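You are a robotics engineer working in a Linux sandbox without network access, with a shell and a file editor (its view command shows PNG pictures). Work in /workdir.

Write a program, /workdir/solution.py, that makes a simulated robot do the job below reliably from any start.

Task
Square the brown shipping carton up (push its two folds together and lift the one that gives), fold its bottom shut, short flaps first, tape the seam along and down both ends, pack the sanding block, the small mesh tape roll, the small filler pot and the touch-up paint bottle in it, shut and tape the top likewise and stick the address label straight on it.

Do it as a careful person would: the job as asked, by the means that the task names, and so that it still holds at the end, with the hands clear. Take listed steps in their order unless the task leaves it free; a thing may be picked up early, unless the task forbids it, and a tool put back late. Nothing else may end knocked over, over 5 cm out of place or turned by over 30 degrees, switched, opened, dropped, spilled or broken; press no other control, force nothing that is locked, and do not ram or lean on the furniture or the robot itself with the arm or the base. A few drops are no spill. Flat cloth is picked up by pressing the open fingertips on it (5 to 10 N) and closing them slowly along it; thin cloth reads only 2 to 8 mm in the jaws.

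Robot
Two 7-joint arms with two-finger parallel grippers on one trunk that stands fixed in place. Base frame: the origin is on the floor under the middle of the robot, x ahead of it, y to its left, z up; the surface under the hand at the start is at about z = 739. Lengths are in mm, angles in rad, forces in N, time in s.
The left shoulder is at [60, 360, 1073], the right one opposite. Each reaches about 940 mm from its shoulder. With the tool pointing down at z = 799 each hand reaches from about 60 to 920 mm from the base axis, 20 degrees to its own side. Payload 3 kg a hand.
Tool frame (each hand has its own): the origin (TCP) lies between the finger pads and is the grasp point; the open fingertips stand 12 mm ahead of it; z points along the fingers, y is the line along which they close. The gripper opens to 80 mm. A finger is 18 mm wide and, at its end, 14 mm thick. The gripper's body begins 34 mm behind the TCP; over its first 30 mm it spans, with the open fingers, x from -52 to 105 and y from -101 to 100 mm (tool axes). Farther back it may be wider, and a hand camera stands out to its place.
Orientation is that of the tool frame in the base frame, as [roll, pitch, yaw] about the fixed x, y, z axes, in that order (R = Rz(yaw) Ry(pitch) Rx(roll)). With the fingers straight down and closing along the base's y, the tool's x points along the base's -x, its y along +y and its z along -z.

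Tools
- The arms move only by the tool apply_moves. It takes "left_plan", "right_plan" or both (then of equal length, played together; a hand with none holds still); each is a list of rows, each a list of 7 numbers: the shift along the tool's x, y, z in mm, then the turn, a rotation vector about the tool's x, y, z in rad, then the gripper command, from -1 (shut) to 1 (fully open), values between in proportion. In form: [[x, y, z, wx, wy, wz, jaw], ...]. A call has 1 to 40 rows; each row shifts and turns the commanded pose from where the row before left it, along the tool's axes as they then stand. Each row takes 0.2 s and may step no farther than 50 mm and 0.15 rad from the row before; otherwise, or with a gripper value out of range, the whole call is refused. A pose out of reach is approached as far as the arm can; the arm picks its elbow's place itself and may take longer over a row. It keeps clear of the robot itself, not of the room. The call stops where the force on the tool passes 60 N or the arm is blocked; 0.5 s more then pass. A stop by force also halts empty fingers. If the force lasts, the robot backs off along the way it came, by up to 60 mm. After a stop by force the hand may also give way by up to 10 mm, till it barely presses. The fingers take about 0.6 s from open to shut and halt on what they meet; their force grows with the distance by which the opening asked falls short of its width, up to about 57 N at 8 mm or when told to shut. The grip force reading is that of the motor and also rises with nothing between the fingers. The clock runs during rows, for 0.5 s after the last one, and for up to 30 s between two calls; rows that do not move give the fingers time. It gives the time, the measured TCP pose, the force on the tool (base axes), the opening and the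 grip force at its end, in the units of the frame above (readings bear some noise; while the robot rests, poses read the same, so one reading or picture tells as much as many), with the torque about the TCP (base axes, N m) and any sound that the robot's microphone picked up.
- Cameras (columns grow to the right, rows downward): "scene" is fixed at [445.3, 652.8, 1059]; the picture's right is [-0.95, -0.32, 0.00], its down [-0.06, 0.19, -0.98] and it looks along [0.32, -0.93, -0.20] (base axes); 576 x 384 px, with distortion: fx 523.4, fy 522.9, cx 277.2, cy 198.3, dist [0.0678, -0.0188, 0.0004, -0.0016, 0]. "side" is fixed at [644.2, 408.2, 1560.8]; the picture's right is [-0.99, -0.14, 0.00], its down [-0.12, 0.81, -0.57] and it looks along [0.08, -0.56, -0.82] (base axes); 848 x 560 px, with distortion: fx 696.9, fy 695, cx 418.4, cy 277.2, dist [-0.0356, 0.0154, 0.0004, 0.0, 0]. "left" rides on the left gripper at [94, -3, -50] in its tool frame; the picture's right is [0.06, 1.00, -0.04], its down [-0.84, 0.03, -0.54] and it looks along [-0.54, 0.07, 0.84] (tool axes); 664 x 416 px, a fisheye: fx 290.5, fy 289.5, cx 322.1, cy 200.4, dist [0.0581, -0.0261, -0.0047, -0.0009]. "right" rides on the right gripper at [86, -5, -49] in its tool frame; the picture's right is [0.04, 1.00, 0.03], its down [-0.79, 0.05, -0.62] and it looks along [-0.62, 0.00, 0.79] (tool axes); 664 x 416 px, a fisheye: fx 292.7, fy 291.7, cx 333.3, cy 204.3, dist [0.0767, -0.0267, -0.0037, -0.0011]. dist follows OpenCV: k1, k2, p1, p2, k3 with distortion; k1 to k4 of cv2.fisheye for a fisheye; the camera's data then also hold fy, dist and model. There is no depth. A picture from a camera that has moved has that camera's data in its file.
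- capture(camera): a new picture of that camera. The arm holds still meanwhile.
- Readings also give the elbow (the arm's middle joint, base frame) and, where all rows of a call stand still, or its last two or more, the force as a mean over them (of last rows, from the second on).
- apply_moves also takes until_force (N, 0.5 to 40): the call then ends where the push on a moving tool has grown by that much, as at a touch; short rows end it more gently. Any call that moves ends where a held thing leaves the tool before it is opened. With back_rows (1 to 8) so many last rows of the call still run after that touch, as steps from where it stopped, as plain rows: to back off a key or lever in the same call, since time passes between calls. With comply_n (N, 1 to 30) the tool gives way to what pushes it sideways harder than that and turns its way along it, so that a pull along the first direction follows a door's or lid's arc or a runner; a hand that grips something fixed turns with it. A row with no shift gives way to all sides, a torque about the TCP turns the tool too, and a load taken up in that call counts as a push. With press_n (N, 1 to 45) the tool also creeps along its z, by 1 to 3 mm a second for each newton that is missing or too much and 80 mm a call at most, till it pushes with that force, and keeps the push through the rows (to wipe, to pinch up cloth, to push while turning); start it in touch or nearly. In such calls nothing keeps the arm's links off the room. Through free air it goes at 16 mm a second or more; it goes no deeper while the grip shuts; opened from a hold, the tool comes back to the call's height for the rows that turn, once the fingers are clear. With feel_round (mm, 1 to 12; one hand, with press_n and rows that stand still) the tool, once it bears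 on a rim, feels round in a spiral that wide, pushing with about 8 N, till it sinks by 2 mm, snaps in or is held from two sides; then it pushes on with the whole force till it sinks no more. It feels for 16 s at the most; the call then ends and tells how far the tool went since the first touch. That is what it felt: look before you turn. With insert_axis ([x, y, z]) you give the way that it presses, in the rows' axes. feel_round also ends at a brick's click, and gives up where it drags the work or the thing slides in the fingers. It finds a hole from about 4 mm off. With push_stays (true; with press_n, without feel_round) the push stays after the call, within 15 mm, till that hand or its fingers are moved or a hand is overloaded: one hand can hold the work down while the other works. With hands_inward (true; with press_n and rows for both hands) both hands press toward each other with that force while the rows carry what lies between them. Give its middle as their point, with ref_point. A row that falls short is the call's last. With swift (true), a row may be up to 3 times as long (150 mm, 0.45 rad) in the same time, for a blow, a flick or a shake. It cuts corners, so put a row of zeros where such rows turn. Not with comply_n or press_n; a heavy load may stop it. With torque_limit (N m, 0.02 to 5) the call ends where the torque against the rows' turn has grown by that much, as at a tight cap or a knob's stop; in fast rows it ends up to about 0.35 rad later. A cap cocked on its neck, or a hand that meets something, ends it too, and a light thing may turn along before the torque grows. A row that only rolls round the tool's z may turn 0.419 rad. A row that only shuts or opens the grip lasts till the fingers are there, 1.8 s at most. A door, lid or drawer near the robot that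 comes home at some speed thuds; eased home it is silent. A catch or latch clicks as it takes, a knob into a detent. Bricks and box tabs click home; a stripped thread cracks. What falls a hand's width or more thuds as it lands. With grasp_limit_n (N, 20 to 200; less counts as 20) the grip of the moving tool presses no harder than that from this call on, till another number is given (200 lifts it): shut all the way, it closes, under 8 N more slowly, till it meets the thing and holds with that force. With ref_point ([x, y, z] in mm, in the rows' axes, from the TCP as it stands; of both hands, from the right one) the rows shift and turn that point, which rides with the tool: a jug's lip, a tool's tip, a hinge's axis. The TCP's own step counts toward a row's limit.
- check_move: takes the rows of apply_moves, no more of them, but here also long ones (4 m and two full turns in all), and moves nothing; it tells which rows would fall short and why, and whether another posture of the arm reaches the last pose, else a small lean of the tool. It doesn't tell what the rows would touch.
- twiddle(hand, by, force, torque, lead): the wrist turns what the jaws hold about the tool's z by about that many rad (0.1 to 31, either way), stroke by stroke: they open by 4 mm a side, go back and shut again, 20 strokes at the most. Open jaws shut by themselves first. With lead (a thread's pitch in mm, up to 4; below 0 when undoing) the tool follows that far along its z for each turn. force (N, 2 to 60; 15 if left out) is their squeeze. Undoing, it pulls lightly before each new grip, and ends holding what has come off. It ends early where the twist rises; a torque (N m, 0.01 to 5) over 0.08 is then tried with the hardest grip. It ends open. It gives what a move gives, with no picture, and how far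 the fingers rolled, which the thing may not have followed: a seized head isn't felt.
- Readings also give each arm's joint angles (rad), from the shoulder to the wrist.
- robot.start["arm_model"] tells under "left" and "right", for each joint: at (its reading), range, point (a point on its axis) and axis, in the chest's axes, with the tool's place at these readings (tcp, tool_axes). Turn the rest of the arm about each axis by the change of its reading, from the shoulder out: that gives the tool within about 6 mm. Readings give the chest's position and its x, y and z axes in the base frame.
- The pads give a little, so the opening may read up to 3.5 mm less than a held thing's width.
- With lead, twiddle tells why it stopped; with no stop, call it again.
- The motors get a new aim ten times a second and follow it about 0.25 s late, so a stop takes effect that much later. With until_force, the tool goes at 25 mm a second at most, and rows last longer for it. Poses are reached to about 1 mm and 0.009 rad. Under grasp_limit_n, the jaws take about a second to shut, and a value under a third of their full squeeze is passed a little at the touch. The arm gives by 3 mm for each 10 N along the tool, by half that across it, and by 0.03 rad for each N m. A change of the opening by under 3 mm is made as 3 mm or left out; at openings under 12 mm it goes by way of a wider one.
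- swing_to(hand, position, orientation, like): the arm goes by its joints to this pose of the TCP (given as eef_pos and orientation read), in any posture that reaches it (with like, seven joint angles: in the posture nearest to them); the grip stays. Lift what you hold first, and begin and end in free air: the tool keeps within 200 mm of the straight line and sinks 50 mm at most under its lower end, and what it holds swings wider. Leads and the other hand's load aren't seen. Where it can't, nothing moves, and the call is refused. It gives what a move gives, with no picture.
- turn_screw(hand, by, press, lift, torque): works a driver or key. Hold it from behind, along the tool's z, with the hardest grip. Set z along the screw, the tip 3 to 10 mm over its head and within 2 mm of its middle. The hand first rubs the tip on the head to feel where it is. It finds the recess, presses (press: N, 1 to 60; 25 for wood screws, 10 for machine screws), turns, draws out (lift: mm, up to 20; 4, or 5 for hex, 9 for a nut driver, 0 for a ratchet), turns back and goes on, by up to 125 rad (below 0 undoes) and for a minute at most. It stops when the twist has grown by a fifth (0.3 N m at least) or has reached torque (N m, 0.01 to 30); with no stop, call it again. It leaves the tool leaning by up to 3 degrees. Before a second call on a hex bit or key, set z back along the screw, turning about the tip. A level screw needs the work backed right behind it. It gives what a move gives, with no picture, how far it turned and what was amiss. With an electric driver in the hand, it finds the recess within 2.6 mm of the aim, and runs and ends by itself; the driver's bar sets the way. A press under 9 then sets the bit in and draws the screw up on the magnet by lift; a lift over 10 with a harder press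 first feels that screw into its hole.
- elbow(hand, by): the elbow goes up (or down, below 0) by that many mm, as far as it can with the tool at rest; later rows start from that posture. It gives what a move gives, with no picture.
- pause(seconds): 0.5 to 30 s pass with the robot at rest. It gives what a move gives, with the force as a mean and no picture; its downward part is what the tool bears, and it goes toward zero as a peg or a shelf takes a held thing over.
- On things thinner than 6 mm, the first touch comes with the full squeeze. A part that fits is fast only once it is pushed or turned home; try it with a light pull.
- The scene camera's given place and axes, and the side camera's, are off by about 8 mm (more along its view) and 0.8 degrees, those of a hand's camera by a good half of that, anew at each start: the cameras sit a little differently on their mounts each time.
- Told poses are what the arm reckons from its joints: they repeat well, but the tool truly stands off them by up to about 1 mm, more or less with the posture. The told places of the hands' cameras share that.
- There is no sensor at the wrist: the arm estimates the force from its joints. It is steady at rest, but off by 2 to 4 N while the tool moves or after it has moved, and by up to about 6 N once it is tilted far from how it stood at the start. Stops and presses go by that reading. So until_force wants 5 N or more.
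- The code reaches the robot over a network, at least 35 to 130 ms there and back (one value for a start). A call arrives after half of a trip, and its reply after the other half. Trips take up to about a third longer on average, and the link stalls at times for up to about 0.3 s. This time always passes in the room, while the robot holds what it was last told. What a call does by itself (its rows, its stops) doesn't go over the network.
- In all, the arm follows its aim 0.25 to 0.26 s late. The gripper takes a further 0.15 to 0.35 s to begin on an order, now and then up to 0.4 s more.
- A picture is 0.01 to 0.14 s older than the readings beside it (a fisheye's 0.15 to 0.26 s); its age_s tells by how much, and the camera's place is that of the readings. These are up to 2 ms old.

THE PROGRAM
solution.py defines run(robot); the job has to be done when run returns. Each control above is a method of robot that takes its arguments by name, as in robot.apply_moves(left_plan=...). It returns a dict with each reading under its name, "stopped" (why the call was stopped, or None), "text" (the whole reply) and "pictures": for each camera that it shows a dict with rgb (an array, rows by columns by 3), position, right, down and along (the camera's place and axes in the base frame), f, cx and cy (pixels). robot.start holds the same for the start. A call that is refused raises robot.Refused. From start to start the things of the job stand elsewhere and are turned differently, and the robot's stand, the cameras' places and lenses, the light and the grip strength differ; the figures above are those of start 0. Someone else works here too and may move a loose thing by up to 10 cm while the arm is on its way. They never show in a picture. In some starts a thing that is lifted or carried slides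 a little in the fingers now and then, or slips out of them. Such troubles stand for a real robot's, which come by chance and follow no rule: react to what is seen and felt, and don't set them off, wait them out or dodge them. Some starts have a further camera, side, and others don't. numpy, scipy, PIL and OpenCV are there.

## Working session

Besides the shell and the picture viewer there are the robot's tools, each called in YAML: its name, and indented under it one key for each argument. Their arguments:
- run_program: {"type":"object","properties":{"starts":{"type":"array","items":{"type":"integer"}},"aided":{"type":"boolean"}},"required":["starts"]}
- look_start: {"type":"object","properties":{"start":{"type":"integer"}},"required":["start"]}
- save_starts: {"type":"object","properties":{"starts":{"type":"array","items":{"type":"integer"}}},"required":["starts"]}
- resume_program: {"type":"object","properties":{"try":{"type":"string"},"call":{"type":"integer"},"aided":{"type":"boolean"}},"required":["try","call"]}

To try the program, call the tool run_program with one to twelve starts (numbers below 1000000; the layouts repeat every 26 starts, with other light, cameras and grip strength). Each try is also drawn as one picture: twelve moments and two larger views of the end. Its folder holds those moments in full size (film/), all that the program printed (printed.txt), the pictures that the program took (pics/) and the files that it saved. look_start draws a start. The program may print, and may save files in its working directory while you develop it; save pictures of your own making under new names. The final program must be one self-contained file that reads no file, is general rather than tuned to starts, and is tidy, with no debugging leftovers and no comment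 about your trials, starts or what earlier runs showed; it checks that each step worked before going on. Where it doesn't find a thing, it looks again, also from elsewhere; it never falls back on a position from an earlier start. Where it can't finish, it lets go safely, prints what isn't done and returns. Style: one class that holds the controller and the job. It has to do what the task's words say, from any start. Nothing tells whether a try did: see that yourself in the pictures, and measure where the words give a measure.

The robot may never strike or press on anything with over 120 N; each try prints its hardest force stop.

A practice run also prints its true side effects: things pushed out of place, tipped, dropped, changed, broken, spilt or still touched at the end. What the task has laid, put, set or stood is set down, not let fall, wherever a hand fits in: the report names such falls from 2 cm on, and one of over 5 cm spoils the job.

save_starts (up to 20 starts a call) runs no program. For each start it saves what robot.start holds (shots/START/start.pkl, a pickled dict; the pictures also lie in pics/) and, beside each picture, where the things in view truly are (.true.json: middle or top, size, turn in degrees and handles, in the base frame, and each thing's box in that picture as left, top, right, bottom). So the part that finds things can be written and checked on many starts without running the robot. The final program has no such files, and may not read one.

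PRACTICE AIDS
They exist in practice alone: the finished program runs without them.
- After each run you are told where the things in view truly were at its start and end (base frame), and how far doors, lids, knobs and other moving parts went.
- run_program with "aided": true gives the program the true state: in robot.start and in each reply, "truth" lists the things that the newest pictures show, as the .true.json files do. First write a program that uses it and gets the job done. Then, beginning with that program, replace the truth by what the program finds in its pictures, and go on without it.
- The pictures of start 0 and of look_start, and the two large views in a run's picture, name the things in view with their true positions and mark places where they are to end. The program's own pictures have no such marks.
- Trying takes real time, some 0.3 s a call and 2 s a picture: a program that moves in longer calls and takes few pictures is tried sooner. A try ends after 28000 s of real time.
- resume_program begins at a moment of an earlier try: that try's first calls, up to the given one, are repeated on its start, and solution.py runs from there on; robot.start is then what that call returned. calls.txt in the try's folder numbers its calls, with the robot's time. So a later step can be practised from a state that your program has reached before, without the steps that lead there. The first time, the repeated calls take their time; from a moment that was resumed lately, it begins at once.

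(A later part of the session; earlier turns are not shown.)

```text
truly, at the end (base frame, mm): brown shipping carton middle [656.0, -37.0, 783.0], turned -11.0 degrees; sanding block middle [644.0, -88.0, 803.0], turned -9.0 degrees; brown shipping carton inside top [640.0, -122.0, 738.0], turned -11.0 degrees; small mesh tape roll middle [586.0, -145.0, 762.0], turned 176.0 degrees; small filler pot middle [645.0, -90.0, 760.0], turned 127.0 degrees; touch-up paint bottle middle [661.0, -160.0, 768.0], turned 108.0 degrees; address label middle [638.0, -168.0, 835.0], turned -101.0 degrees; brown shipping carton back top flap middle [639.0, -166.0, 833.0], turned to 90.2 degrees (shut 90.0, open 0.0); brown shipping carton left top flap middle [566.0, -107.0, 830.0], turned to 90.0 degrees (shut 90.0, open 0.0); brown shipping carton front top flap middle [648.0, -79.0, 833.0], turned to 90.2 degrees (shut 90.0, open 0.0); brown shipping carton right top flap middle [721.0, -139.0, 830.0], turned to 90.0 degrees (shut 90.0, open 0.0); brown shipping carton back wall middle [631.0, -209.0, 783.0], turned to 92.3 degrees (shut 90.0, open 0.0); brown shipping carton left wall middle [524.0, -101.0, 783.0], turned to 87.7 degrees (shut 90.0, open 0.0); brown shipping carton left bottom flap middle [566.0, -107.0, 736.0], turned to 89.7 degrees (shut 90.0, open 0.0); brown shipping carton back bottom flap middle [639.0, -166.0, 732.0], turned to 90.0 degrees (shut 90.0, open 0.0); brown shipping carton right wall middle [763.0, -145.0, 783.0], turned to 87.7 degrees (shut 90.0, open 0.0)
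truly, parts that move: brown shipping carton back bottom flap turns from 90 (shut) to 0 (open) degrees: 0 at the start, -0.1 to 90.3 on the way, 90 at the end; brown shipping carton right bottom flap turns from 90 (shut) to 0 (open) degrees: -0 at the start, -0 to 93.7 on the way, 89.7 at the end; brown shipping carton back wall turns from 90 (shut) to 0 (open) degrees: 178 at the start, 89.8 to 178 on the way, 92.3 at the end; brown shipping carton right wall turns from 90 (shut) to 0 (open) degrees: 2 at the start, 2 to 90.2 on the way, 87.7 at the end; brown shipping carton front bottom flap turns from 90 (shut) to 0 (open) degrees: 0 at the start, -4.1 to 90.3 on the way, 90 at the end; brown shipping carton back top flap turns from 90 (shut) to 0 (open) degrees: 0 at the start, -0.1 to 90.3 on the way, 90.2 at the end; brown shipping carton left bottom flap turns from 90 (shut) to 0 (open) degrees: 0 at the start, 0 to 97.1 on the way, 89.7 at the end; brown shipping carton right top flap turns from 90 (shut) to 0 (open) degrees: -0 at the start, -4.8 to 90.8 on the way, 90 at the end
The label sits 2 mm from the middle of the flap, turned by 0.2 degrees.
The carton is packed, taped and labelled.

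start 2604: the program ran to its end; ended at 824 s after 621 calls; force stops 0; side effects: none; picture: runs/096_start2604/film.png
truly, at the start (base frame, mm): brown shipping carton middle [688.0, -111.0, 738.0], turned -109.0 degrees; sanding block middle [819.0, 141.0, 756.0], turned 97.0 degrees; brown shipping carton inside top [646.0, -96.0, 824.0], turned -109.0 degrees; small mesh tape roll middle [673.0, 207.0, 766.0], turned -27.0 degrees; small filler pot middle [644.0, 116.0, 769.0], turned -117.0 degrees; touch-up paint bottle middle [807.0, 59.0, 772.0], turned 8.0 degrees; address label middle [914.0, -329.0, 811.0], turned -90.0 degrees; brown shipping carton back bottom flap middle [545.0, -241.0, 748.0], turned to 0.0 degrees (shut 90.0, open 0.0); brown shipping carton right bottom flap middle [537.0, -276.0, 741.0], turned to -0.0 degrees (shut 90.0, open 0.0); brown shipping carton back wall middle [633.0, -271.0, 748.0], turned to 178.0 degrees (shut 90.0, open 0.0); brown shipping carton right wall middle [622.0, -305.0, 741.0], turned to 2.0 degrees (shut 90.0, open 0.0); brown shipping carton back top flap middle [722.0, -302.0, 748.0], turned to 0.0 degrees (shut 90.0, open 0.0); brown shipping carton right top flap middle [707.0, -334.0, 741.0], turned to -0.0 degrees (shut 90.0, open 0.0); brown shipping carton front bottom flap middle [600.0, -80.0, 738.0], turned to 0.0 degrees (shut 90.0, open 0.0); brown shipping carton left bottom flap middle [615.0, -48.0, 745.0], turned to 0.0 degrees (shut 90.0, open 0.0); brown shipping carton left wall middle [700.0, -77.0, 745.0], turned to 2.0 degrees (shut 90.0, open 0.0)
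truly, at the end (base frame, mm): brown shipping carton middle [659.0, -38.0, 788.0], turned -11.0 degrees; sanding block middle [650.0, -90.0, 810.0], turned 169.0 degrees; brown shipping carton inside top [643.0, -123.0, 744.0], turned -11.0 degrees; small mesh tape roll middle [579.0, -144.0, 767.0], turned -68.0 degrees; small filler pot middle [651.0, -89.0, 766.0], turned 23.0 degrees; touch-up paint bottle middle [664.0, -159.0, 771.0], turned -31.0 degrees; address label middle [639.0, -168.0, 841.0], turned -101.0 degrees; brown shipping carton back top flap middle [641.0, -167.0, 839.0], turned to 90.2 degrees (shut 90.0, open 0.0); brown shipping carton left top flap middle [569.0, -108.0, 835.0], turned to 90.0 degrees (shut 90.0, open 0.0); brown shipping carton front top flap middle [651.0, -80.0, 839.0], turned to 90.2 degrees (shut 90.0, open 0.0); brown shipping carton back wall middle [633.0, -210.0, 788.0], turned to 92.3 degrees (shut 90.0, open 0.0); brown shipping carton left wall middle [526.0, -101.0, 788.0], turned to 87.7 degrees (shut 90.0, open 0.0); brown shipping carton left bottom flap middle [569.0, -108.0, 741.0], turned to 89.7 degrees (shut 90.0, open 0.0); brown shipping carton back bottom flap middle [641.0, -167.0, 738.0], turned to 90.0 degrees (shut 90.0, open 0.0); brown shipping carton right wall middle [765.0, -147.0, 788.0], turned to 87.7 degrees (shut 90.0, open 0.0); brown shipping carton front bottom flap middle [651.0, -80.0, 738.0], turned to 90.0 degrees (shut 90.0, open 0.0)
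truly, parts that move: brown shipping carton back bottom flap turns from 90 (shut) to 0 (open) degrees: 0 at the start, -0.2 to 90.3 on the way, 90 at the end; brown shipping carton right bottom flap turns from 90 (shut) to 0 (open) degrees: -0 at the start, -0 to 92.8 on the way, 89.7 at the end; brown shipping carton back wall turns from 90 (shut) to 0 (open) degrees: 178 at the start, 89.3 to 178 on the way, 92.3 at the end; brown shipping carton right wall turns from 90 (shut) to 0 (open) degrees: 2 at the start, 2 to 90.7 on the way, 87.7 at the end; brown shipping carton back top flap turns from 90 (shut) to 0 (open) degrees: 0 at the start, 0 to 90.3 on the way, 90.2 at the end; brown shipping carton right top flap turns from 90 (shut) to 0 (open) degrees: -0 at the start, -0 to 90.6 on the way, 90 at the end; brown shipping carton front bottom flap turns from 90 (shut) to 0 (open) degrees: 0 at the start, -3.9 to 90.3 on the way, 90 at the end; brown shipping carton left bottom flap turns from 90 (shut) to 0 (open) degrees: 0 at the start, 0 to 96.4 on the way, 89.7 at the end
Trying again: the block is not where it was.
The label sits 1 mm from the middle of the flap, turned by 1.0 degrees.
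The carton is packed, taped and labelled.

start 2605: the program ran to its end; ended at 694 s after 582 calls; force stops 0; side effects: none; picture: runs/096_start2605/film.png
truly, at the start (base frame, mm): brown shipping carton middle [705.0, -73.0, 735.0], turned -106.0 degrees; sanding block middle [775.0, 178.0, 751.0], turned 25.0 degrees; brown shipping carton inside top [662.0, -61.0, 822.0], turned -106.0 degrees; small mesh tape roll middle [689.0, 154.0, 762.0], turned 74.0 degrees; small filler pot middle [708.0, 302.0, 765.0], turned 78.0 degrees; touch-up paint bottle middle [796.0, 314.0, 769.0], turned 76.0 degrees; address label middle [890.0, -291.0, 808.0], turned -89.0 degrees; brown shipping carton back wall middle [657.0, -236.0, 745.0], turned to 178.0 degrees (shut 90.0, open 0.0); brown shipping carton right bottom flap middle [561.0, -245.0, 738.0], turned to -0.0 degrees (shut 90.0, open 0.0); brown shipping carton back bottom flap middle [567.0, -210.0, 745.0], turned to 0.0 degrees (shut 90.0, open 0.0); brown shipping carton back top flap middle [747.0, -263.0, 745.0], turned to 0.0 degrees (shut 90.0, open 0.0); red tape gun middle [712.0, -463.0, 762.0], turned -32.0 degrees; touch-up goods board middle [742.0, 237.0, 739.0], turned 4.0 degrees; brown shipping carton front bottom flap middle [615.0, -47.0, 735.0], turned to 0.0 degrees (shut 90.0, open 0.0); brown shipping carton front top flap middle [795.0, -100.0, 735.0], turned to 0.0 degrees (shut 90.0, open 0.0); label feeder middle [916.0, -290.0, 771.0], turned -89.0 degrees
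truly, at the end (base frame, mm): brown shipping carton middle [661.0, -37.0, 786.0], turned -11.0 degrees; sanding block middle [650.0, -87.0, 805.0], turned 169.0 degrees; brown shipping carton inside top [645.0, -122.0, 741.0], turned -11.0 degrees; small mesh tape roll middle [584.0, -145.0, 763.0], turned 36.0 degrees; small filler pot middle [650.0, -89.0, 763.0], turned -141.0 degrees; touch-up paint bottle middle [665.0, -156.0, 770.0], turned 37.0 degrees; address label middle [635.0, -165.0, 838.0], turned -101.0 degrees; brown shipping carton back top flap middle [640.0, -166.0, 836.0], turned to 90.2 degrees (shut 90.0, open 0.0); brown shipping carton left top flap middle [569.0, -107.0, 832.0], turned to 90.0 degrees (shut 90.0, open 0.0); brown shipping carton front top flap middle [653.0, -79.0, 836.0], turned to 90.2 degrees (shut 90.0, open 0.0); brown shipping carton back wall middle [632.0, -208.0, 786.0], turned to 91.1 degrees (shut 90.0, open 0.0); brown shipping carton left wall middle [527.0, -100.0, 786.0], turned to 88.9 degrees (shut 90.0, open 0.0); brown shipping carton left bottom flap middle [569.0, -107.0, 739.0], turned to 89.7 degrees (shut 90.0, open 0.0); brown shipping carton back bottom flap middle [640.0, -166.0, 735.0], turned to 90.0 degrees (shut 90.0, open 0.0); brown shipping carton front bottom flap middle [653.0, -79.0, 735.0], turned to 90.0 degrees (shut 90.0, open 0.0); touch-up goods board middle [742.0, 237.0, 739.0], turned 4.0 degrees
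truly, parts that move: brown shipping carton back wall turns from 90 (shut) to 0 (open) degrees: 178 at the start, 89.9 to 178 on the way, 91.1 at the end; brown shipping carton right bottom flap turns from 90 (shut) to 0 (open) degrees: -0 at the start, -0 to 92.9 on the way, 89.7 at the end; brown shipping carton back bottom flap turns from 90 (shut) to 0 (open) degrees: 0 at the start, -0.3 to 90.3 on the way, 90 at the end; brown shipping carton back top flap turns from 90 (shut) to 0 (open) degrees: 0 at the start, 0 to 90.3 on the way, 90.2 at the end; brown shipping carton front bottom flap turns from 90 (shut) to 0 (open) degrees: 0 at the start, -4 to 90.3 on the way, 90 at the end; brown shipping carton front top flap turns from 90 (shut) to 0 (open) degrees: 0 at the start, -0.7 to 90.3 on the way, 90.2 at the end; brown shipping carton left bottom flap turns from 90 (shut) to 0 (open) degrees: 0 at the start, 0 to 96.3 on the way, 89.7 at the end; brown shipping carton left wall turns from 90 (shut) to 0 (open) degrees: 2 at the start, 2 to 90.1 on the way, 88.9 at the end
The label sits 6 mm from the middle of the flap, turned by 0.3 degrees.
The carton is packed, taped and labelled.

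start 2606: the program ran to its end; ended at 728 s after 577 calls; force stops 0; side effects: none; picture: runs/096_start2606/film.png
truly, at the start (base frame, mm): brown shipping carton middle [676.0, -103.0, 739.0], turned -101.0 degrees; sanding block middle [842.0, 218.0, 756.0], turned 83.0 degrees; brown shipping carton inside top [632.0, -95.0, 826.0], turned -101.0 degrees; small mesh tape roll middle [678.0, 200.0, 768.0], turned -121.0 degrees; small filler pot middle [697.0, 124.0, 771.0], turned 7.0 degrees; touch-up paint bottle middle [852.0, 130.0, 772.0], turned 34.0 degrees; address label middle [888.0, -326.0, 812.0], turned -108.0 degrees; brown shipping carton back bottom flap middle [552.0, -253.0, 749.0], turned to 0.0 degrees (shut 90.0, open 0.0); brown shipping carton right bottom flap middle [550.0, -288.0, 742.0], turned to -0.0 degrees (shut 90.0, open 0.0); brown shipping carton back wall middle [644.0, -270.0, 749.0], turned to 178.0 degrees (shut 90.0, open 0.0); touch-up goods board middle [777.0, 174.0, 743.0], turned 101.0 degrees; brown shipping carton back top flap middle [737.0, -288.0, 749.0], turned to 0.0 degrees (shut 90.0, open 0.0); brown shipping carton left bottom flap middle [594.0, -52.0, 746.0], turned to 0.0 degrees (shut 90.0, open 0.0); brown shipping carton front bottom flap middle [584.0, -86.0, 739.0], turned to 0.0 degrees (shut 90.0, open 0.0); brown shipping carton left wall middle [683.0, -69.0, 746.0], turned to 2.0 degrees (shut 90.0, open 0.0); brown shipping carton front top flap middle [768.0, -121.0, 739.0], turned to 0.0 degrees (shut 90.0, open 0.0)
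truly, at the end (base frame, mm): brown shipping carton middle [662.0, -27.0, 790.0], turned -11.0 degrees; sanding block middle [654.0, -77.0, 811.0], turned 169.0 degrees; brown shipping carton inside top [646.0, -113.0, 745.0], turned -11.0 degrees; small mesh tape roll middle [588.0, -134.0, 769.0], turned -161.0 degrees; small filler pot middle [654.0, -77.0, 769.0], turned 147.0 degrees; touch-up paint bottle middle [667.0, -144.0, 772.0], turned -18.0 degrees; address label middle [644.0, -159.0, 842.0], turned -101.0 degrees; brown shipping carton back top flap middle [643.0, -157.0, 840.0], turned to 90.2 degrees (shut 90.0, open 0.0); brown shipping carton left top flap middle [571.0, -98.0, 836.0], turned to 90.0 degrees (shut 90.0, open 0.0); brown shipping carton front top flap middle [654.0, -70.0, 840.0], turned to 90.2 degrees (shut 90.0, open 0.0); brown shipping carton back wall middle [635.0, -199.0, 790.0], turned to 91.7 degrees (shut 90.0, open 0.0); brown shipping carton left wall middle [529.0, -91.0, 790.0], turned to 88.3 degrees (shut 90.0, open 0.0); brown shipping carton left bottom flap middle [571.0, -98.0, 743.0], turned to 89.7 degrees (shut 90.0, open 0.0); brown shipping carton back bottom flap middle [643.0, -157.0, 739.0], turned to 90.0 degrees (shut 90.0, open 0.0); brown shipping carton front bottom flap middle [654.0, -70.0, 739.0], turned to 90.0 degrees (shut 90.0, open 0.0); touch-up goods board middle [777.0, 174.0, 743.0], turned 101.0 degrees
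truly, parts that move: brown shipping carton back bottom flap turns from 90 (shut) to 0 (open) degrees: 0 at the start, -0.1 to 90.3 on the way, 90 at the end; brown shipping carton right bottom flap turns from 90 (shut) to 0 (open) degrees: -0 at the start, -0 to 93 on the way, 89.7 at the end; brown shipping carton back wall turns from 90 (shut) to 0 (open) degrees: 178 at the start, 89 to 178 on the way, 91.7 at the end; brown shipping carton back top flap turns from 90 (shut) to 0 (open) degrees: 0 at the start, 0 to 90.3 on the way, 90.2 at the end; brown shipping carton left bottom flap turns from 90 (shut) to 0 (open) degrees: 0 at the start, 0 to 95.5 on the way, 89.7 at the end; brown shipping carton front bottom flap turns from 90 (shut) to 0 (open) degrees: 0 at the start, -4 to 90.3 on the way, 90 at the end; brown shipping carton left wall turns from 90 (shut) to 0 (open) degrees: 2 at the start, 2 to 91 on the way, 88.3 at the end; brown shipping carton front top flap turns from 90 (shut) to 0 (open) degrees: 0 at the start, -1.4 to 90.3 on the way, 90.2 at the end
The label sits 1 mm from the middle of the flap, turned by 0.9 degrees.
The carton is packed, taped and labelled.

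start 2610: the program ran to its end; ended at 758 s after 630 calls; force stops 0; side effects: none; picture: runs/096_start2610/film.png
truly, at the start (base frame, mm): brown shipping carton middle [698.0, -13.0, 739.0], turned -99.0 degrees; sanding block middle [876.0, 197.0, 756.0], turned -180.0 degrees; brown shipping carton inside top [654.0, -6.0, 826.0], turned -99.0 degrees; small mesh tape roll middle [777.0, 315.0, 768.0], turned 161.0 degrees; small filler pot middle [857.0, 316.0, 771.0], turned -115.0 degrees; touch-up paint bottle middle [773.0, 220.0, 775.0], turned -41.0 degrees; address label middle [937.0, -215.0, 813.0], turned -90.0 degrees; brown shipping carton right wall middle [664.0, -216.0, 742.0], turned to 2.0 degrees (shut 90.0, open 0.0); brown shipping carton back wall middle [670.0, -181.0, 749.0], turned to 178.0 degrees (shut 90.0, open 0.0); brown shipping carton right bottom flap middle [575.0, -201.0, 742.0], turned to -0.0 degrees (shut 90.0, open 0.0); brown shipping carton back bottom flap middle [577.0, -166.0, 749.0], turned to 0.0 degrees (shut 90.0, open 0.0); red tape gun middle [724.0, -390.0, 766.0], turned 13.0 degrees; brown shipping carton back top flap middle [762.0, -196.0, 749.0], turned to 0.0 degrees (shut 90.0, open 0.0); brown shipping carton left bottom flap middle [615.0, 36.0, 746.0], turned to 0.0 degrees (shut 90.0, open 0.0); brown shipping carton front bottom flap middle [605.0, 2.0, 739.0], turned to 0.0 degrees (shut 90.0, open 0.0)
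truly, at the end (base frame, mm): brown shipping carton middle [668.0, 26.0, 790.0], turned -11.0 degrees; sanding block middle [661.0, -25.0, 812.0], turned -11.0 degrees; brown shipping carton inside top [652.0, -59.0, 745.0], turned -11.0 degrees; small mesh tape roll middle [587.0, -81.0, 769.0], turned 109.0 degrees; small filler pot middle [661.0, -27.0, 768.0], turned 24.0 degrees; touch-up paint bottle middle [672.0, -97.0, 775.0], turned -29.0 degrees; address label middle [651.0, -103.0, 842.0], turned -100.0 degrees; brown shipping carton back top flap middle [650.0, -103.0, 840.0], turned to 90.2 degrees (shut 90.0, open 0.0); brown shipping carton left top flap middle [578.0, -43.0, 837.0], turned to 90.0 degrees (shut 90.0, open 0.0); brown shipping carton front top flap middle [660.0, -16.0, 840.0], turned to 90.2 degrees (shut 90.0, open 0.0); brown shipping carton back wall middle [642.0, -146.0, 790.0], turned to 92.3 degrees (shut 90.0, open 0.0); brown shipping carton left wall middle [536.0, -37.0, 790.0], turned to 87.7 degrees (shut 90.0, open 0.0); brown shipping carton left bottom flap middle [578.0, -44.0, 743.0], turned to 89.7 degrees (shut 90.0, open 0.0); brown shipping carton back bottom flap middle [650.0, -103.0, 739.0], turned to 90.0 degrees (shut 90.0, open 0.0); brown shipping carton front bottom flap middle [660.0, -16.0, 739.0], turned to 90.0 degrees (shut 90.0, open 0.0); red tape gun middle [722.0, -390.0, 766.0], turned 14.0 degrees
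truly, parts that move: brown shipping carton right wall turns from 90 (shut) to 0 (open) degrees: 2 at the start, 2 to 89.9 on the way, 87.7 at the end; brown shipping carton back wall turns from 90 (shut) to 0 (open) degrees: 178 at the start, 90.1 to 178 on the way, 92.3 at the end; brown shipping carton right bottom flap turns from 90 (shut) to 0 (open) degrees: -0 at the start, -0 to 91.2 on the way, 89.7 at the end; brown shipping carton back bottom flap turns from 90 (shut) to 0 (open) degrees: 0 at the start, 0 to 90.3 on the way, 90 at the end; brown shipping carton back top flap turns from 90 (shut) to 0 (open) degrees: 0 at the start, 0 to 90.3 on the way, 90.2 at the end; brown shipping carton left bottom flap turns from 90 (shut) to 0 (open) degrees: 0 at the start, 0 to 97.3 on the way, 89.7 at the end; brown shipping carton front bottom flap turns from 90 (shut) to 0 (open) degrees: 0 at the start, -3.6 to 90.3 on the way, 90 at the end; brown shipping carton left wall turns from 90 (shut) to 0 (open) degrees: 2 at the start, 2 to 89.9 on the way, 87.7 at the end
Trying again: the bottle is not where it was.
The label sits 1 mm from the middle of the flap, turned by 0.2 degrees.
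The carton is packed, taped and labelled.

start 2611: the program ran to its end; ended at 795 s after 646 calls; force stops 0; side effects: none; picture: runs/096_start2611/film.png
truly, at the start (base frame, mm): brown shipping carton middle [745.0, -183.0, 748.0], turned -131.0 degrees; sanding block middle [701.0, 80.0, 764.0], turned 71.0 degrees; brown shipping carton inside top [711.0, -154.0, 835.0], turned -131.0 degrees; small mesh tape roll middle [849.0, 84.0, 775.0], turned 29.0 degrees; small filler pot middle [739.0, 137.0, 778.0], turned -75.0 degrees; touch-up paint bottle middle [822.0, 8.0, 785.0], turned 43.0 degrees; address label middle [867.0, -390.0, 821.0], turned -104.0 degrees; brown shipping carton right bottom flap middle [542.0, -279.0, 751.0], turned to -0.0 degrees (shut 90.0, open 0.0); brown shipping carton back bottom flap middle [563.0, -250.0, 758.0], turned to 0.0 degrees (shut 90.0, open 0.0); touch-up goods board middle [777.0, 78.0, 752.0], turned -122.0 degrees; brown shipping carton back wall middle [633.0, -311.0, 758.0], turned to 178.0 degrees (shut 90.0, open 0.0); brown shipping carton back top flap middle [704.0, -373.0, 758.0], turned to 0.0 degrees (shut 90.0, open 0.0); brown shipping carton left bottom flap middle [700.0, -97.0, 755.0], turned to 0.0 degrees (shut 90.0, open 0.0); brown shipping carton front bottom flap middle [674.0, -121.0, 748.0], turned to 0.0 degrees (shut 90.0, open 0.0); red tape gun middle [634.0, -577.0, 775.0], turned -32.0 degrees
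truly, at the end (base frame, mm): brown shipping carton middle [641.0, -45.0, 799.0], turned -12.0 degrees; sanding block middle [629.0, -94.0, 821.0], turned 168.0 degrees; brown shipping carton inside top [623.0, -130.0, 754.0], turned -12.0 degrees; small mesh tape roll middle [568.0, -155.0, 776.0], turned -12.0 degrees; small filler pot middle [629.0, -98.0, 776.0], turned 95.0 degrees; touch-up paint bottle middle [641.0, -163.0, 785.0], turned 0.0 degrees; address label middle [617.0, -175.0, 851.0], turned -102.0 degrees; brown shipping carton back top flap middle [620.0, -174.0, 849.0], turned to 90.2 degrees (shut 90.0, open 0.0); brown shipping carton left top flap middle [549.0, -113.0, 845.0], turned to 90.0 degrees (shut 90.0, open 0.0); brown shipping carton front top flap middle [632.0, -88.0, 849.0], turned to 90.2 degrees (shut 90.0, open 0.0); brown shipping carton back wall middle [611.0, -216.0, 799.0], turned to 92.3 degrees (shut 90.0, open 0.0); brown shipping carton left wall middle [507.0, -106.0, 799.0], turned to 87.7 degrees (shut 90.0, open 0.0); brown shipping carton left bottom flap middle [549.0, -113.0, 752.0], turned to 89.7 degrees (shut 90.0, open 0.0); brown shipping carton back bottom flap middle [620.0, -174.0, 748.0], turned to 90.0 degrees (shut 90.0, open 0.0); brown shipping carton right wall middle [745.0, -156.0, 799.0], turned to 87.7 degrees (shut 90.0, open 0.0); brown shipping carton front bottom flap middle [632.0, -88.0, 748.0], turned to 90.0 degrees (shut 90.0, open 0.0)
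truly, parts that move: brown shipping carton right bottom flap turns from 90 (shut) to 0 (open) degrees: -0 at the start, -0 to 92.4 on the way, 89.7 at the end; brown shipping carton back bottom flap turns from 90 (shut) to 0 (open) degrees: 0 at the start, -0.1 to 90.3 on the way, 90 at the end; brown shipping carton back wall turns from 90 (shut) to 0 (open) degrees: 178 at the start, 89.5 to 178 on the way, 92.3 at the end; brown shipping carton back top flap turns from 90 (shut) to 0 (open) degrees: 0 at the start, 0 to 90.3 on the way, 90.2 at the end; brown shipping carton left bottom flap turns from 90 (shut) to 0 (open) degrees: 0 at the start, 0 to 95.3 on the way, 89.7 at the end; brown shipping carton front bottom flap turns from 90 (shut) to 0 (open) degrees: 0 at the start, -4.9 to 90.3 on the way, 90 at the end; brown shipping carton front top flap turns from 90 (shut) to 0 (open) degrees: 0 at the start, -0.2 to 90.3 on the way, 90.2 at the end; brown shipping carton right wall turns from 90 (shut) to 0 (open) degrees: 2 at the start, 2 to 90.5 on the way, 87.7 at the end
The label sits 0 mm from the middle of the flap, turned by 0.0 degrees.
The carton is packed, taped and labelled.

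start 2614: the program ran to its end; ended at 769 s after 618 calls; force stops 0; side effects: none; picture: runs/096_start2614/film.png
truly, at the start (base frame, mm): brown shipping carton middle [657.0, -124.0, 736.0], turned -101.0 degrees; sanding block middle [775.0, 234.0, 753.0], turned -93.0 degrees; brown shipping carton inside top [613.0, -116.0, 823.0], turned -101.0 degrees; small mesh tape roll middle [643.0, 142.0, 764.0], turned -66.0 degrees; small filler pot middle [802.0, 132.0, 765.0], turned 49.0 degrees; touch-up paint bottle middle [632.0, 212.0, 772.0], turned 169.0 degrees; address label middle [891.0, -381.0, 810.0], turned -97.0 degrees; brown shipping carton back wall middle [625.0, -291.0, 746.0], turned to 178.0 degrees (shut 90.0, open 0.0); brown shipping carton right wall middle [619.0, -325.0, 739.0], turned to 2.0 degrees (shut 90.0, open 0.0); brown shipping carton back top flap middle [717.0, -308.0, 746.0], turned to 0.0 degrees (shut 90.0, open 0.0); brown shipping carton back bottom flap middle [533.0, -273.0, 746.0], turned to 0.0 degrees (shut 90.0, open 0.0); brown shipping carton right top flap middle [707.0, -342.0, 739.0], turned to -0.0 degrees (shut 90.0, open 0.0); brown shipping carton right bottom flap middle [530.0, -308.0, 739.0], turned to -0.0 degrees (shut 90.0, open 0.0); brown shipping carton front top flap middle [749.0, -141.0, 736.0], turned to 0.0 degrees (shut 90.0, open 0.0); brown shipping carton front bottom flap middle [565.0, -106.0, 736.0], turned to 0.0 degrees (shut 90.0, open 0.0); brown shipping carton left wall middle [664.0, -89.0, 743.0], turned to 2.0 degrees (shut 90.0, open 0.0)
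truly, at the end (base frame, mm): brown shipping carton middle [662.0, -33.0, 787.0], turned -10.0 degrees; sanding block middle [654.0, -84.0, 805.0], turned -10.0 degrees; brown shipping carton inside top [646.0, -118.0, 742.0], turned -10.0 degrees; small mesh tape roll middle [586.0, -140.0, 764.0], turned -112.0 degrees; small filler pot middle [655.0, -86.0, 762.0], turned -171.0 degrees; touch-up paint bottle middle [668.0, -154.0, 772.0], turned 130.0 degrees; address label middle [638.0, -164.0, 839.0], turned -101.0 degrees; brown shipping carton back top flap middle [645.0, -162.0, 837.0], turned to 90.2 degrees (shut 90.0, open 0.0); brown shipping carton left top flap middle [572.0, -103.0, 834.0], turned to 90.0 degrees (shut 90.0, open 0.0); brown shipping carton front top flap middle [654.0, -76.0, 837.0], turned to 90.2 degrees (shut 90.0, open 0.0); brown shipping carton back wall middle [637.0, -205.0, 787.0], turned to 92.2 degrees (shut 90.0, open 0.0); brown shipping carton left wall middle [530.0, -97.0, 787.0], turned to 87.8 degrees (shut 90.0, open 0.0); brown shipping carton left bottom flap middle [572.0, -103.0, 740.0], turned to 89.7 degrees (shut 90.0, open 0.0); brown shipping carton back bottom flap middle [645.0, -162.0, 736.0], turned to 90.0 degrees (shut 90.0, open 0.0); brown shipping carton right wall middle [769.0, -141.0, 787.0], turned to 87.8 degrees (shut 90.0, open 0.0); brown shipping carton front bottom flap middle [654.0, -76.0, 736.0], turned to 90.0 degrees (shut 90.0, open 0.0)
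truly, parts that move: brown shipping carton back wall turns from 90 (shut) to 0 (open) degrees: 178 at the start, 89.4 to 178 on the way, 92.2 at the end; brown shipping carton right wall turns from 90 (shut) to 0 (open) degrees: 2 at the start, 2 to 90.6 on the way, 87.8 at the end; brown shipping carton back top flap turns from 90 (shut) to 0 (open) degrees: 0 at the start, -0.2 to 90.3 on the way, 90.2 at the end; brown shipping carton back bottom flap turns from 90 (shut) to 0 (open) degrees: 0 at the start, 0 to 90.3 on the way, 90 at the end; brown shipping carton right top flap turns from 90 (shut) to 0 (open) degrees: -0 at the start, -0 to 92.1 on the way, 90 at the end; brown shipping carton right bottom flap turns from 90 (shut) to 0 (open) degrees: -0 at the start, -0 to 92.1 on the way, 89.7 at the end; brown shipping carton front top flap turns from 90 (shut) to 0 (open) degrees: 0 at the start, 0 to 90.3 on the way, 90.2 at the end; brown shipping carton front bottom flap turns from 90 (shut) to 0 (open) degrees: 0 at the start, -7.5 to 90.3 on the way, 90 at the end
Trying again: stopped in row 14 (right hand): the held thing left the tool; the commanded pose is now the measured one.
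The label sits 6 mm from the middle of the flap, turned by 0.5 degrees.
The carton is packed, taped and labelled.

start 2615: the program ran to its end; ended at 747 s after 579 calls; force stops 0; side effects: none; picture: runs/096_start2615/film.png
truly, at the start (base frame, mm): brown shipping carton middle [713.0, -132.0, 734.0], turned -88.0 degrees; sanding block middle [763.0, 139.0, 752.0], turned -161.0 degrees; brown shipping carton inside top [668.0, -133.0, 820.0], turned -88.0 degrees; small mesh tape roll middle [662.0, 103.0, 761.0], turned -168.0 degrees; small filler pot middle [672.0, 234.0, 763.0], turned -132.0 degrees; touch-up paint bottle middle [737.0, 251.0, 769.0], turned -47.0 degrees; address label middle [948.0, -317.0, 807.0], turned -85.0 degrees; brown shipping carton back bottom flap middle [624.0, -304.0, 744.0], turned to 0.0 degrees (shut 90.0, open 0.0); brown shipping carton front bottom flap middle [619.0, -135.0, 734.0], turned to 0.0 degrees (shut 90.0, open 0.0); brown shipping carton left bottom flap middle [622.0, -99.0, 741.0], turned to 0.0 degrees (shut 90.0, open 0.0); brown shipping carton right bottom flap middle [629.0, -339.0, 737.0], turned to -0.0 degrees (shut 90.0, open 0.0); brown shipping carton back wall middle [718.0, -301.0, 744.0], turned to 178.0 degrees (shut 90.0, open 0.0); brown shipping carton left wall middle [712.0, -97.0, 741.0], turned to 2.0 degrees (shut 90.0, open 0.0); brown shipping carton right wall middle [719.0, -337.0, 737.0], turned to 2.0 degrees (shut 90.0, open 0.0); touch-up goods board middle [710.0, 172.0, 738.0], turned 3.0 degrees; brown shipping carton left top flap middle [802.0, -94.0, 741.0], turned to 0.0 degrees (shut 90.0, open 0.0)
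truly, at the end (base frame, mm): brown shipping carton middle [664.0, -34.0, 784.0], turned -11.0 degrees; sanding block middle [656.0, -85.0, 804.0], turned -10.0 degrees; brown shipping carton inside top [647.0, -119.0, 740.0], turned -11.0 degrees; small mesh tape roll middle [583.0, -141.0, 762.0], turned 155.0 degrees; small filler pot middle [654.0, -86.0, 760.0], turned 9.0 degrees; touch-up paint bottle middle [668.0, -158.0, 769.0], turned -126.0 degrees; address label middle [640.0, -162.0, 837.0], turned -102.0 degrees; brown shipping carton back top flap middle [646.0, -163.0, 835.0], turned to 90.2 degrees (shut 90.0, open 0.0); brown shipping carton left top flap middle [574.0, -103.0, 831.0], turned to 90.0 degrees (shut 90.0, open 0.0); brown shipping carton front top flap middle [656.0, -76.0, 835.0], turned to 90.2 degrees (shut 90.0, open 0.0); brown shipping carton back wall middle [637.0, -206.0, 784.0], turned to 92.3 degrees (shut 90.0, open 0.0); brown shipping carton left wall middle [531.0, -97.0, 784.0], turned to 87.7 degrees (shut 90.0, open 0.0); brown shipping carton left bottom flap middle [574.0, -103.0, 737.0], turned to 89.7 degrees (shut 90.0, open 0.0); brown shipping carton back bottom flap middle [646.0, -163.0, 734.0], turned to 90.0 degrees (shut 90.0, open 0.0); brown shipping carton right wall middle [770.0, -143.0, 784.0], turned to 87.7 degrees (shut 90.0, open 0.0); brown shipping carton front bottom flap middle [656.0, -76.0, 734.0], turned to 90.0 degrees (shut 90.0, open 0.0)
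truly, parts that move: brown shipping carton back bottom flap turns from 90 (shut) to 0 (open) degrees: 0 at the start, 0 to 90.3 on the way, 90 at the end; brown shipping carton front bottom flap turns from 90 (shut) to 0 (open) degrees: 0 at the start, -4 to 90.3 on the way, 90 at the end; brown shipping carton left bottom flap turns from 90 (shut) to 0 (open) degrees: 0 at the start, 0 to 95.8 on the way, 89.7 at the end; brown shipping carton right bottom flap turns from 90 (shut) to 0 (open) degrees: -0 at the start, -0 to 92.8 on the way, 89.7 at the end; brown shipping carton back wall turns from 90 (shut) to 0 (open) degrees: 178 at the start, 89.6 to 178 on the way, 92.3 at the end; brown shipping carton left wall turns from 90 (shut) to 0 (open) degrees: 2 at the start, 2 to 90.4 on the way, 87.7 at the end; brown shipping carton right wall turns from 90 (shut) to 0 (open) degrees: 2 at the start, 2 to 90.4 on the way, 87.7 at the end; brown shipping carton left top flap turns from 90 (shut) to 0 (open) degrees: 0 at the start, 0 to 90.7 on the way, 90 at the end
The label sits 6 mm from the middle of the flap, turned by 1.5 degrees.
The carton is packed, taped and labelled.

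start 2619: the program ran to its end; ended at 764 s after 595 calls; force stops 0; side effects: none; picture: runs/096_start2619/film.png
truly, at the start (base frame, mm): brown shipping carton middle [722.0, 4.0, 738.0], turned -83.0 degrees; sanding block middle [776.0, 405.0, 755.0], turned -63.0 degrees; brown shipping carton inside top [678.0, -1.0, 825.0], turned -83.0 degrees; small mesh tape roll middle [651.0, 426.0, 768.0], turned 174.0 degrees; small filler pot middle [631.0, 309.0, 768.0], turned -177.0 degrees; touch-up paint bottle middle [807.0, 314.0, 772.0], turned 88.0 degrees; address label middle [922.0, -178.0, 812.0], turned -82.0 degrees; touch-up goods board middle [730.0, 378.0, 743.0], turned 93.0 degrees; brown shipping carton back bottom flap middle [648.0, -175.0, 748.0], turned to 0.0 degrees (shut 90.0, open 0.0); brown shipping carton right bottom flap middle [656.0, -210.0, 741.0], turned to -0.0 degrees (shut 90.0, open 0.0); brown shipping carton front bottom flap middle [629.0, -7.0, 738.0], turned to 0.0 degrees (shut 90.0, open 0.0); brown shipping carton back wall middle [742.0, -165.0, 748.0], turned to 178.0 degrees (shut 90.0, open 0.0); brown shipping carton left bottom flap middle [629.0, 29.0, 745.0], turned to 0.0 degrees (shut 90.0, open 0.0); brown shipping carton right wall middle [746.0, -200.0, 741.0], turned to 2.0 degrees (shut 90.0, open 0.0); brown shipping carton left wall middle [718.0, 39.0, 745.0], turned to 2.0 degrees (shut 90.0, open 0.0)
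truly, at the end (base frame, mm): brown shipping carton middle [675.0, 39.0, 789.0], turned -10.0 degrees; sanding block middle [664.0, -13.0, 807.0], turned -10.0 degrees; brown shipping carton inside top [659.0, -46.0, 745.0], turned -10.0 degrees; small mesh tape roll middle [596.0, -69.0, 770.0], turned 132.0 degrees; small filler pot middle [666.0, -13.0, 765.0], turned -36.0 degrees; touch-up paint bottle middle [681.0, -83.0, 772.0], turned 49.0 degrees; address label middle [656.0, -90.0, 842.0], turned -100.0 degrees; brown shipping carton back top flap middle [658.0, -90.0, 840.0], turned to 90.2 degrees (shut 90.0, open 0.0); brown shipping carton left top flap middle [585.0, -31.0, 836.0], turned to 90.0 degrees (shut 90.0, open 0.0); brown shipping carton front top flap middle [667.0, -4.0, 840.0], turned to 90.2 degrees (shut 90.0, open 0.0); brown shipping carton right top flap middle [740.0, -63.0, 836.0], turned to 90.0 degrees (shut 90.0, open 0.0); brown shipping carton back wall middle [650.0, -133.0, 789.0], turned to 92.3 degrees (shut 90.0, open 0.0); brown shipping carton left wall middle [542.0, -25.0, 789.0], turned to 87.7 degrees (shut 90.0, open 0.0); brown shipping carton left bottom flap middle [585.0, -31.0, 742.0], turned to 89.7 degrees (shut 90.0, open 0.0); brown shipping carton back bottom flap middle [658.0, -90.0, 738.0], turned to 90.0 degrees (shut 90.0, open 0.0); brown shipping carton right wall middle [782.0, -69.0, 789.0], turned to 87.7 degrees (shut 90.0, open 0.0)
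truly, parts that move: brown shipping carton back bottom flap turns from 90 (shut) to 0 (open) degrees: 0 at the start, -0.2 to 90.3 on the way, 90 at the end; brown shipping carton right bottom flap turns from 90 (shut) to 0 (open) degrees: -0 at the start, -0 to 92.7 on the way, 89.7 at the end; brown shipping carton front bottom flap turns from 90 (shut) to 0 (open) degrees: 0 at the start, -4.1 to 90.3 on the way, 90 at the end; brown shipping carton back wall turns from 90 (shut) to 0 (open) degrees: 178 at the start, 89.1 to 178 on the way, 92.3 at the end; brown shipping carton left bottom flap turns from 90 (shut) to 0 (open) degrees: 0 at the start, 0 to 97.1 on the way, 89.7 at the end; brown shipping carton right wall turns from 90 (shut) to 0 (open) degrees: 2 at the start, 2 to 90.9 on the way, 87.7 at the end; brown shipping carton left wall turns from 90 (shut) to 0 (open) degrees: 2 at the start, 2 to 90.9 on the way, 87.7 at the end; brown shipping carton left top flap turns from 90 (shut) to 0 (open) degrees: 0 at the start, 0 to 90.6 on the way, 90 at the end
The label sits 1 mm from the middle of the flap, turned by 0.0 degrees.
The carton is packed, taped and labelled.

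start 2624: the program ran to its end; ended at 821 s after 637 calls; force stops 0; side effects: none; picture: runs/096_start2624/film.png
truly, at the start (base frame, mm): brown shipping carton middle [699.0, 89.0, 739.0], turned -80.0 degrees; sanding block middle [580.0, 487.0, 755.0], turned 1.0 degrees; brown shipping carton inside top [655.0, 82.0, 826.0], turned -80.0 degrees; small mesh tape roll middle [683.0, 489.0, 766.0], turned 54.0 degrees; small filler pot middle [616.0, 309.0, 770.0], turned 131.0 degrees; touch-up paint bottle middle [713.0, 340.0, 774.0], turned -151.0 degrees; address label middle [904.0, -86.0, 812.0], turned -82.0 degrees; touch-up goods board middle [647.0, 422.0, 743.0], turned -165.0 degrees; brown shipping carton back bottom flap middle [636.0, -94.0, 749.0], turned to 0.0 degrees (shut 90.0, open 0.0); brown shipping carton front bottom flap middle [607.0, 73.0, 739.0], turned to 0.0 degrees (shut 90.0, open 0.0); brown shipping carton right bottom flap middle [646.0, -128.0, 742.0], turned to -0.0 degrees (shut 90.0, open 0.0); brown shipping carton left bottom flap middle [605.0, 109.0, 746.0], turned to 0.0 degrees (shut 90.0, open 0.0); brown shipping carton back wall middle [729.0, -78.0, 749.0], turned to 178.0 degrees (shut 90.0, open 0.0); brown shipping carton right wall middle [735.0, -113.0, 742.0], turned to 2.0 degrees (shut 90.0, open 0.0); brown shipping carton left wall middle [693.0, 124.0, 746.0], turned to 2.0 degrees (shut 90.0, open 0.0); brown shipping carton back top flap middle [821.0, -62.0, 749.0], turned to 0.0 degrees (shut 90.0, open 0.0)
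truly, at the end (base frame, mm): brown shipping carton middle [673.0, 140.0, 789.0], turned -8.0 degrees; sanding block middle [665.0, 89.0, 811.0], turned 172.0 degrees; brown shipping carton inside top [662.0, 54.0, 745.0], turned -8.0 degrees; small mesh tape roll middle [606.0, 26.0, 767.0], turned 16.0 degrees; small filler pot middle [665.0, 88.0, 768.0], turned -86.0 degrees; touch-up paint bottle middle [688.0, 18.0, 774.0], turned 174.0 degrees; address label middle [659.0, 7.0, 842.0], turned -98.0 degrees; brown shipping carton back top flap middle [662.0, 10.0, 840.0], turned to 90.2 degrees (shut 90.0, open 0.0); brown shipping carton left top flap middle [587.0, 66.0, 836.0], turned to 89.9 degrees (shut 90.0, open 0.0); brown shipping carton front top flap middle [668.0, 97.0, 840.0], turned to 90.2 degrees (shut 90.0, open 0.0); brown shipping carton right top flap middle [743.0, 41.0, 836.0], turned to 90.0 degrees (shut 90.0, open 0.0); brown shipping carton back wall middle [657.0, -33.0, 789.0], turned to 92.3 degrees (shut 90.0, open 0.0); brown shipping carton left wall middle [544.0, 70.0, 789.0], turned to 87.7 degrees (shut 90.0, open 0.0); brown shipping carton left bottom flap middle [587.0, 66.0, 743.0], turned to 89.7 degrees (shut 90.0, open 0.0); brown shipping carton back bottom flap middle [662.0, 10.0, 739.0], turned to 90.0 degrees (shut 90.0, open 0.0); brown shipping carton front bottom flap middle [668.0, 97.0, 739.0], turned to 90.0 degrees (shut 90.0, open 0.0)
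truly, parts that move: brown shipping carton back bottom flap turns from 90 (shut) to 0 (open) degrees: 0 at the start, 0 to 90.3 on the way, 90 at the end; brown shipping carton front bottom flap turns from 90 (shut) to 0 (open) degrees: 0 at the start, -4 to 90.3 on the way, 90 at the end; brown shipping carton right bottom flap turns from 90 (shut) to 0 (open) degrees: -0 at the start, -0 to 92.9 on the way, 89.7 at the end; brown shipping carton left bottom flap turns from 90 (shut) to 0 (open) degrees: 0 at the start, 0 to 95.4 on the way, 89.7 at the end; brown shipping carton back wall turns from 90 (shut) to 0 (open) degrees: 178 at the start, 90 to 178 on the way, 92.3 at the end; brown shipping carton right wall turns from 90 (shut) to 0 (open) degrees: 2 at the start, 2 to 89.9 on the way, 87.7 at the end; brown shipping carton left wall turns from 90 (shut) to 0 (open) degrees: 2 at the start, 2 to 90 on the way, 87.7 at the end; brown shipping carton back top flap turns from 90 (shut) to 0 (open) degrees: 0 at the start, 0 to 90.3 on the way, 90.2 at the end
Trying again: the block is not where it was.
The label sits 1 mm from the middle of the flap, turned by 0.0 degrees.
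The carton is packed, taped and labelled.
```

```bash
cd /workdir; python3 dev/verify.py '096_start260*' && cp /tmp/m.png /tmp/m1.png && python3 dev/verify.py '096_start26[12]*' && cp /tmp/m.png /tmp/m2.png
```

```text
096_start2600 ['271_left.png', '594_left.png']
096_start2601 ['236_left.png', '564_left.png']
096_start2602 ['233_left.png', '559_left.png']
096_start2604 ['239_left.png', '601_left.png']
096_start2605 ['238_left.png', '564_left.png']
096_start2606 ['235_left.png', '561_left.png']
096_start2610 ['240_left.png', '601_left.png']
096_start2611 ['305_left.png', '627_left.png']
096_start2614 ['237_left.png', '601_left.png']
096_start2615 ['239_left.png', '565_left.png']
096_start2619 ['242_left.png', '567_left.png']
096_start2624 ['244_left.png', '609_left.png']
```

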